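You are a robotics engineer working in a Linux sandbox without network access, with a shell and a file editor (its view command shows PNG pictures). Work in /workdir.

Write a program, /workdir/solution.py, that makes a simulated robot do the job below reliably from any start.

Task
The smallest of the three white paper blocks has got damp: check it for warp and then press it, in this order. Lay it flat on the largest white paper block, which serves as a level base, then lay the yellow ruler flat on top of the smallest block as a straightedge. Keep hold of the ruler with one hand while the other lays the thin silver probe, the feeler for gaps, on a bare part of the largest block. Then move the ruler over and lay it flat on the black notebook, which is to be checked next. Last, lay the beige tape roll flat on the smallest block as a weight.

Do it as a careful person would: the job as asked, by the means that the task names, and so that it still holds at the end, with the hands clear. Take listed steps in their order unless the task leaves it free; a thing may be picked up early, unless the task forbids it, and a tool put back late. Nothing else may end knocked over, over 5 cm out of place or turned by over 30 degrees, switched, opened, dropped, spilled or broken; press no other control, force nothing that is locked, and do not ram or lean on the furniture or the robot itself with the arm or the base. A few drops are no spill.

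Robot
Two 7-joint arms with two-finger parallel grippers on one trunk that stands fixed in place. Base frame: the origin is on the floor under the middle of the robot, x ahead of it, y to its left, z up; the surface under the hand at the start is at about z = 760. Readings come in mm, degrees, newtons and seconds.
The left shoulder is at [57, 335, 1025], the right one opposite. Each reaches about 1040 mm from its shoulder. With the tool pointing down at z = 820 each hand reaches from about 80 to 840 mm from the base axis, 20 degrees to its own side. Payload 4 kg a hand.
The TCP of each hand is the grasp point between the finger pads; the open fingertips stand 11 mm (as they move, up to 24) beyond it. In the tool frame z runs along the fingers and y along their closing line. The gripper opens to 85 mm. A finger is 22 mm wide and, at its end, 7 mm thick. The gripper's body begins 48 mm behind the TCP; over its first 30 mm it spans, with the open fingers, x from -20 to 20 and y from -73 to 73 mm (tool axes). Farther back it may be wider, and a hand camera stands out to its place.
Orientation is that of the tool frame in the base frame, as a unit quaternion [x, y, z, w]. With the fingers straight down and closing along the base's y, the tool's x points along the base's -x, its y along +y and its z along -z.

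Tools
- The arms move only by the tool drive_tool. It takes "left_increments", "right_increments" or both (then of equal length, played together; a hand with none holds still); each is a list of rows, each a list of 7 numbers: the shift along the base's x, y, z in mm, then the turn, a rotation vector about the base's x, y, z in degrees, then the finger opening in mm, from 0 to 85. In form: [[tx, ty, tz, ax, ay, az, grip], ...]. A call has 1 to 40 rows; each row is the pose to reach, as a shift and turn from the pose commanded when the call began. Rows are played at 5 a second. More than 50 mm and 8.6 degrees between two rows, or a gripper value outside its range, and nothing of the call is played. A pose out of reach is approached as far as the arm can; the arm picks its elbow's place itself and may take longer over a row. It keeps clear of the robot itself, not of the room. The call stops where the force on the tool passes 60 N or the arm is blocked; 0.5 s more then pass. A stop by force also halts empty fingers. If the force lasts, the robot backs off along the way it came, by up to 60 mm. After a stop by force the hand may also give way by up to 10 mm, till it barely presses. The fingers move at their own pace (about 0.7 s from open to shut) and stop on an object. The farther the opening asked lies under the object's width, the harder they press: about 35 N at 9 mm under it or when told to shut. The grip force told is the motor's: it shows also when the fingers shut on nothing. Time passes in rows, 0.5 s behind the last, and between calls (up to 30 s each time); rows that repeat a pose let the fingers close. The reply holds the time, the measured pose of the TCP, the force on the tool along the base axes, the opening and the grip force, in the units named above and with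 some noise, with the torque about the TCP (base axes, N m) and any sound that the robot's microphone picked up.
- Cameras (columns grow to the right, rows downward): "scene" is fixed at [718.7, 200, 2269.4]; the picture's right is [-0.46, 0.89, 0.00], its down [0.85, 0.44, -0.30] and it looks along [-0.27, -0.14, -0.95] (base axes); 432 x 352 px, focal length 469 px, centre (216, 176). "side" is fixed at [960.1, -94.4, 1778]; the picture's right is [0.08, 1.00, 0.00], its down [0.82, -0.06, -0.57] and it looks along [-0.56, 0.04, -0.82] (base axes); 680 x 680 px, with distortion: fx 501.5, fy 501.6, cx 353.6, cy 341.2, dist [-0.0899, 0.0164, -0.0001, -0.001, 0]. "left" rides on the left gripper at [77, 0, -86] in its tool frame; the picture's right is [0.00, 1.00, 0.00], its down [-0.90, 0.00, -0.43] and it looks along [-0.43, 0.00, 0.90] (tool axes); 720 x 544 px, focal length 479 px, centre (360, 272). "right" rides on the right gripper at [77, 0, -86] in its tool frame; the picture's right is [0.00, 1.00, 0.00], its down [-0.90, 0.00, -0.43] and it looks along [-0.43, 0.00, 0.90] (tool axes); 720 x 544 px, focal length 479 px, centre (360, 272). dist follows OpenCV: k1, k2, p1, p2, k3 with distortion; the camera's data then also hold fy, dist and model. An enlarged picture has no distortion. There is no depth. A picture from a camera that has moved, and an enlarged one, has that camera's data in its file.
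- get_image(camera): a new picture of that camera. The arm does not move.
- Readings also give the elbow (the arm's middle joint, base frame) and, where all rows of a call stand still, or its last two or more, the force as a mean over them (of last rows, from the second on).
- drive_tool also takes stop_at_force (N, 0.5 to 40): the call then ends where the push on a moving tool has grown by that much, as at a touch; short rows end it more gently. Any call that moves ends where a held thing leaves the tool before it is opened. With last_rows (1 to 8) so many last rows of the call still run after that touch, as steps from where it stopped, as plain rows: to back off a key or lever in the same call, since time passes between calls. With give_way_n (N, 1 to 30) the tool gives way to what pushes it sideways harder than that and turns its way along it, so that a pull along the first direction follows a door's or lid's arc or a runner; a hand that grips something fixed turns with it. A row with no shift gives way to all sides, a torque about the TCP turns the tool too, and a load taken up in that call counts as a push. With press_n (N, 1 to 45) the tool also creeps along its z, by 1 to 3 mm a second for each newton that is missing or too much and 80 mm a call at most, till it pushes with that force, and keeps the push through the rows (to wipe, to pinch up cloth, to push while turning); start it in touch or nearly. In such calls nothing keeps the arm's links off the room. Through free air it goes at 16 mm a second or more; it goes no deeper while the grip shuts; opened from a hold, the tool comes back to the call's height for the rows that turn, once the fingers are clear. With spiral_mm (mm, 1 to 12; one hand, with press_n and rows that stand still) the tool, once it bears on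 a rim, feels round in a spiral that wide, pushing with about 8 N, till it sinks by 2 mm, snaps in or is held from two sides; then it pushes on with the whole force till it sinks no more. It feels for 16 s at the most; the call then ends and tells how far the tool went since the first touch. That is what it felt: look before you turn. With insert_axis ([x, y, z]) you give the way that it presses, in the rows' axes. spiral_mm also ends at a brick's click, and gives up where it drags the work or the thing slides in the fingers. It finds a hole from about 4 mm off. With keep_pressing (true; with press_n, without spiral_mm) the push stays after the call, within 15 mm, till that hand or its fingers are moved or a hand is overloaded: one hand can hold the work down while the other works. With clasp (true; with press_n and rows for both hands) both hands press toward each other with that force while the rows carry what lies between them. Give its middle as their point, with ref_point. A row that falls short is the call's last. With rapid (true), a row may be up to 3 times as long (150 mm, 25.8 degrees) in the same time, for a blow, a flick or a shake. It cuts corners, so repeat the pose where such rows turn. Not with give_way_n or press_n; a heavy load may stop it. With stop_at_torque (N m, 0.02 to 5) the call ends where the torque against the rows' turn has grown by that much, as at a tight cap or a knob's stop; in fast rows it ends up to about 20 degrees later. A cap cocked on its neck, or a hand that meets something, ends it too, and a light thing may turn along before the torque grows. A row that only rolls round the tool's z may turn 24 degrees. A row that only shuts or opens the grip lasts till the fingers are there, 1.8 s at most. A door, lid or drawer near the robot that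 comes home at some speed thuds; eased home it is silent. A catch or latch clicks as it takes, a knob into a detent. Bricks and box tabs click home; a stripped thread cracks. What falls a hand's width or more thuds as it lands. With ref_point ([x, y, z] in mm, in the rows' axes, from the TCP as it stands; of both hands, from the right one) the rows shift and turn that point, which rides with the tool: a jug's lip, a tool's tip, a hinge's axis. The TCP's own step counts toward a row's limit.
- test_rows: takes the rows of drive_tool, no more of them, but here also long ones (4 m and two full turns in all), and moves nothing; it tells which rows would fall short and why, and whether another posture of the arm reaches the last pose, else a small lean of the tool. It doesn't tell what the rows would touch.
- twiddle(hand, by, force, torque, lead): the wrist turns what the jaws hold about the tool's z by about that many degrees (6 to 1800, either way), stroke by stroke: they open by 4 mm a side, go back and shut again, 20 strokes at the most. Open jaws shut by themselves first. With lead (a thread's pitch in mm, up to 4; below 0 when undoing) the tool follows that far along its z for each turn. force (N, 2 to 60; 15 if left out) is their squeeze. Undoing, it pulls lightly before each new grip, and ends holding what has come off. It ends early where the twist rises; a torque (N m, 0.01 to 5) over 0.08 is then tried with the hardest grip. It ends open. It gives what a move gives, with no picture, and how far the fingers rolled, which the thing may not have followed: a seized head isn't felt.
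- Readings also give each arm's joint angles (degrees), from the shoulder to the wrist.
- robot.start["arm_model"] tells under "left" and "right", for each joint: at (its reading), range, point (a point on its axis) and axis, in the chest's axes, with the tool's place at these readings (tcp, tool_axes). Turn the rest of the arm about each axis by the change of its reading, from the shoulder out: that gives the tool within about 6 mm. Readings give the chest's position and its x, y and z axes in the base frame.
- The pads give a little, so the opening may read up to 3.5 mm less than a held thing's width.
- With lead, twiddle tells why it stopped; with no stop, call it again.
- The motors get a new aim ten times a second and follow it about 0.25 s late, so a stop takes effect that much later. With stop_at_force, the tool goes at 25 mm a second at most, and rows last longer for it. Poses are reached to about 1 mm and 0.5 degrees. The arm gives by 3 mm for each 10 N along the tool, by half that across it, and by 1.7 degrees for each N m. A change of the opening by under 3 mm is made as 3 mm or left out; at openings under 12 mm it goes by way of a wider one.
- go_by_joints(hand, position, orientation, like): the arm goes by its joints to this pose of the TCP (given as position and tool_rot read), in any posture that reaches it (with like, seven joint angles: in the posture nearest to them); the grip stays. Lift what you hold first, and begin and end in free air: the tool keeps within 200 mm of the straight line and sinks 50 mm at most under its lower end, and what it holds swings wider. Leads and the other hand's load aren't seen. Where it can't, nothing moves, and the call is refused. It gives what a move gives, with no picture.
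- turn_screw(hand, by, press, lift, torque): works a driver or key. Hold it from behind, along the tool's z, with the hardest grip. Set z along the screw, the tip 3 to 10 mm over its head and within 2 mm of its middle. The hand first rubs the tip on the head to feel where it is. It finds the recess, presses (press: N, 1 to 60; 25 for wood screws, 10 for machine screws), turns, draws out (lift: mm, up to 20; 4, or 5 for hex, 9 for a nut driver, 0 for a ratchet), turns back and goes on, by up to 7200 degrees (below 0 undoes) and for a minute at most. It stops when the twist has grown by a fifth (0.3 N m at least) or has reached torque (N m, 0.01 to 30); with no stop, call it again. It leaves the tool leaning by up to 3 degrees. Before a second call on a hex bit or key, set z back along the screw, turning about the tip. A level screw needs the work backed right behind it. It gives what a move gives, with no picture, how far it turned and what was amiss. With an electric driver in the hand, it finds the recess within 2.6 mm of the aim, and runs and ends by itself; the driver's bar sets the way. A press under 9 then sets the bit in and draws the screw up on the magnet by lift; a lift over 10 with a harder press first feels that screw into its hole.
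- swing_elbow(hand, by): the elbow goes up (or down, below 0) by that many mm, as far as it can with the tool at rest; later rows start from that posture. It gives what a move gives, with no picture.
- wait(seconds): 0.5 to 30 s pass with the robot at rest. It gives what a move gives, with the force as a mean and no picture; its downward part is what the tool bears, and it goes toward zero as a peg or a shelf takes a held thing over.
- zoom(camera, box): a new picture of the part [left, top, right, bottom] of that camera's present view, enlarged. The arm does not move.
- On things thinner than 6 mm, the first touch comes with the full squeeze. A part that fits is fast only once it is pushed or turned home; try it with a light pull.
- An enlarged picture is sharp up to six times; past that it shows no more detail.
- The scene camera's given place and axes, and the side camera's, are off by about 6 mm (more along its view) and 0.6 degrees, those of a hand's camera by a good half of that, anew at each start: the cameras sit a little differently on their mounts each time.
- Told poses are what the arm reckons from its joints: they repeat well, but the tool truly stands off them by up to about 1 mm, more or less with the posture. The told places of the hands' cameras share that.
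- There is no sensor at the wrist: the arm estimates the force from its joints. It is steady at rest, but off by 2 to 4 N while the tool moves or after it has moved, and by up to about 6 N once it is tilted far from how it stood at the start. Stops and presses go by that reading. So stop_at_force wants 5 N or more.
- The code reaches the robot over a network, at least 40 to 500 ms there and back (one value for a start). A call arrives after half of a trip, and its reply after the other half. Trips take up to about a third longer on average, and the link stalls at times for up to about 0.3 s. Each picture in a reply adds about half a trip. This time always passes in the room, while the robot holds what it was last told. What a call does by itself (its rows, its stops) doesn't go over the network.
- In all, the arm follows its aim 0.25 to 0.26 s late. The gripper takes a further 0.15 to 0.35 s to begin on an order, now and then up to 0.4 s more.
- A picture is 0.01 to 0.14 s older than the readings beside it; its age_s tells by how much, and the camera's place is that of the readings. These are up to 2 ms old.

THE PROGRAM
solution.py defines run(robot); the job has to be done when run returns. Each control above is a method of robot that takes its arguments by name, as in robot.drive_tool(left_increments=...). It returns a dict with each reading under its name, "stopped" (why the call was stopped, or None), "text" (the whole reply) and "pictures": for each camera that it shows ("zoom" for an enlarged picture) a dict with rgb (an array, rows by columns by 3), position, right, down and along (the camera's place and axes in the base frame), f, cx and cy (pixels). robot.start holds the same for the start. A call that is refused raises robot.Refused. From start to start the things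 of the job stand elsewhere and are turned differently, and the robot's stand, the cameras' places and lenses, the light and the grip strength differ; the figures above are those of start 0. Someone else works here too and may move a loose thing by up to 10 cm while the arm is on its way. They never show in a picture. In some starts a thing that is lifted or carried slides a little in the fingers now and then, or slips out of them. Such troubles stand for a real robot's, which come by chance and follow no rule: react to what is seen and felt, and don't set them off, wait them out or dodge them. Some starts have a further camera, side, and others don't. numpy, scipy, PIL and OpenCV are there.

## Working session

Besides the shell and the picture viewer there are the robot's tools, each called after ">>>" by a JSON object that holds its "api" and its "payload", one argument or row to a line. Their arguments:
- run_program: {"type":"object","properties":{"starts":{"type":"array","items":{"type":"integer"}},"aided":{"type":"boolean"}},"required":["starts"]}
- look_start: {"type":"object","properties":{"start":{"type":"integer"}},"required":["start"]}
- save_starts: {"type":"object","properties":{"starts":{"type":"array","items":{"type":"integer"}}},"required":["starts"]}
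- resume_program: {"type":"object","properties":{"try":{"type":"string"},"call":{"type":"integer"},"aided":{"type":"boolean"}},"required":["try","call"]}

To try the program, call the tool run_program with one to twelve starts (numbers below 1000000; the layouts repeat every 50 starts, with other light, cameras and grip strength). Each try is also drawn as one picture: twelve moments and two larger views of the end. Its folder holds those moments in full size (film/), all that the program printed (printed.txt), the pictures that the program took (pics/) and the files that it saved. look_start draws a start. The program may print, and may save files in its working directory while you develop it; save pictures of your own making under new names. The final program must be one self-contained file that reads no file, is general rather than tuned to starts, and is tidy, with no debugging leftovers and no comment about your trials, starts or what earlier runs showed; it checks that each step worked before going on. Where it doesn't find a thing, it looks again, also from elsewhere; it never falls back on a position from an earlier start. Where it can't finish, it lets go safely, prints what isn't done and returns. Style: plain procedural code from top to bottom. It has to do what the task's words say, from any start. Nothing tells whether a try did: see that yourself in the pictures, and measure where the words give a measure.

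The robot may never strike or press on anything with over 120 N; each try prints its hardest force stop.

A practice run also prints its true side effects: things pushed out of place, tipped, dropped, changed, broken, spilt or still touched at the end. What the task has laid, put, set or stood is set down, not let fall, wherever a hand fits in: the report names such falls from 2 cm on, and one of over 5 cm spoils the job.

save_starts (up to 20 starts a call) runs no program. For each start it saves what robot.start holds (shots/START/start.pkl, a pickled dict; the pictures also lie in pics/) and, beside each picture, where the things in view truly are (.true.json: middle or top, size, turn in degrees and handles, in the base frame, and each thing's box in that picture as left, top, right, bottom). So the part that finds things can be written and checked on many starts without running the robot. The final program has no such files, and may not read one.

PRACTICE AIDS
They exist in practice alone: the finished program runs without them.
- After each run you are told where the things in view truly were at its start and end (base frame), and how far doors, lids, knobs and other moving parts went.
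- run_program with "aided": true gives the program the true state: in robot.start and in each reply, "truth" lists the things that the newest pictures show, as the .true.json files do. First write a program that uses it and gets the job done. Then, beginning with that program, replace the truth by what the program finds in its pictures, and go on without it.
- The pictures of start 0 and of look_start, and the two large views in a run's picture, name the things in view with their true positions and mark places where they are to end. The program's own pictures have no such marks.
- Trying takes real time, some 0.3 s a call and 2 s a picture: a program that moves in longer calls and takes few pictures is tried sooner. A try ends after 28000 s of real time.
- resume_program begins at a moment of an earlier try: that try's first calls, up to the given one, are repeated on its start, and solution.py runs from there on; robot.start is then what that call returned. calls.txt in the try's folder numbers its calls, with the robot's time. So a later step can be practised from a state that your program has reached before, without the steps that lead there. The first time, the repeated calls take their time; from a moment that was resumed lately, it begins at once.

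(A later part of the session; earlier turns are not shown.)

View /workdir/v/held.png

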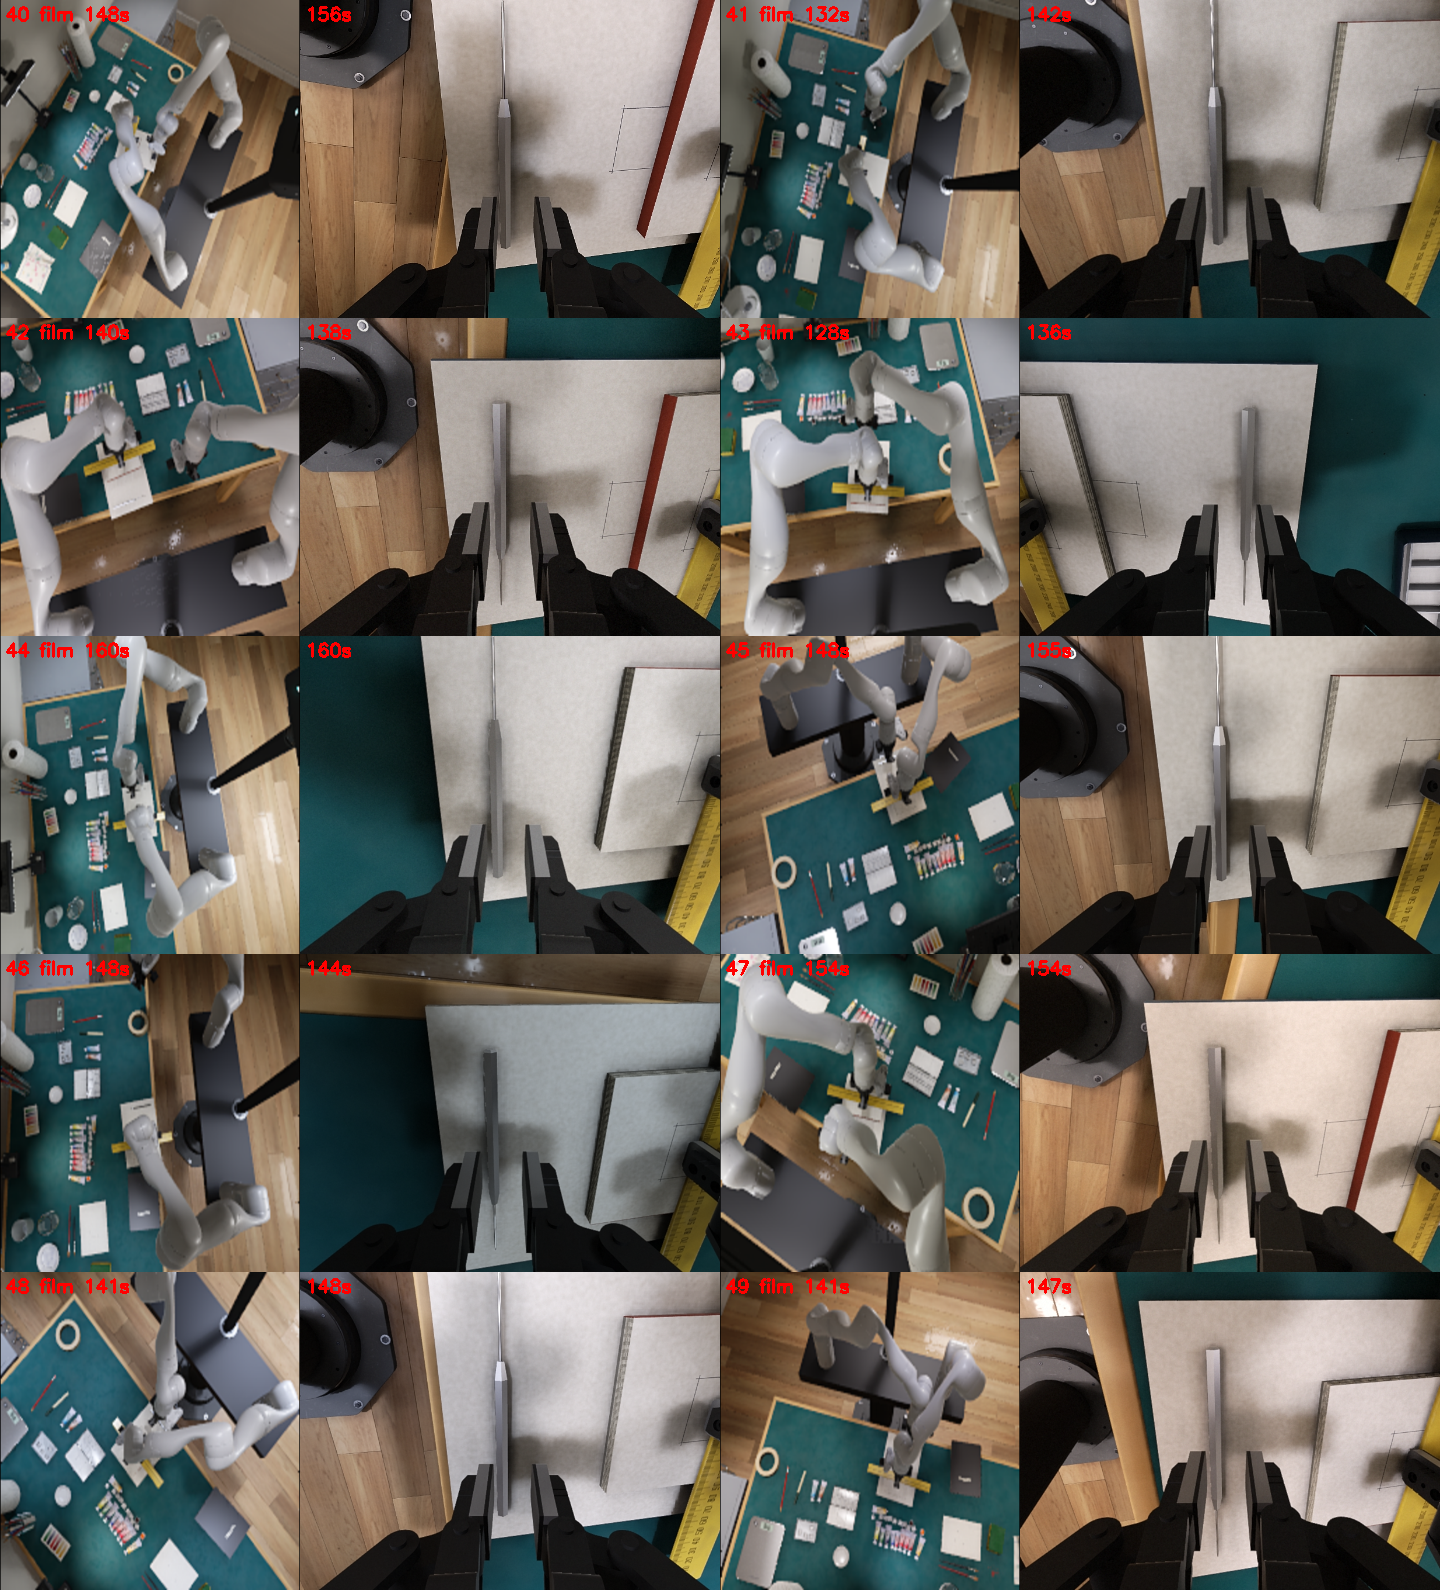

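View /workdir/v/s40.png

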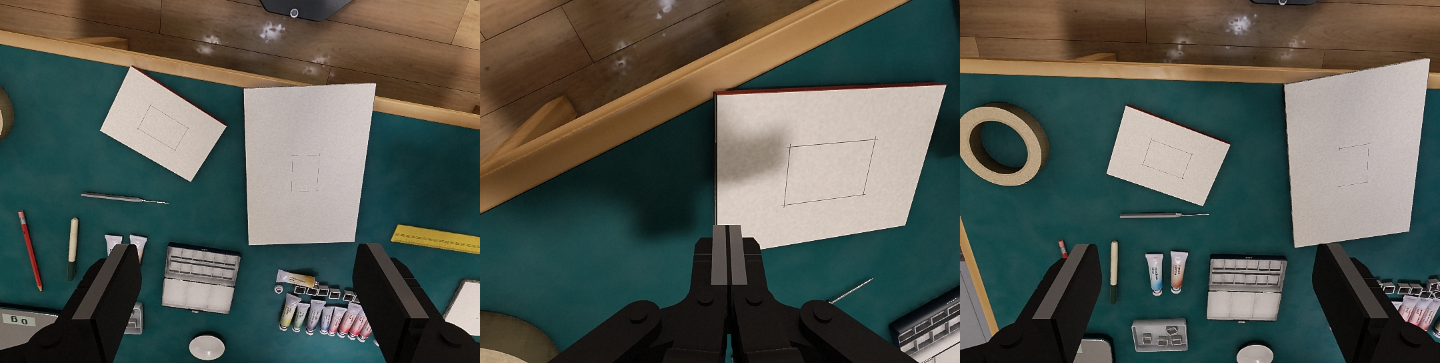

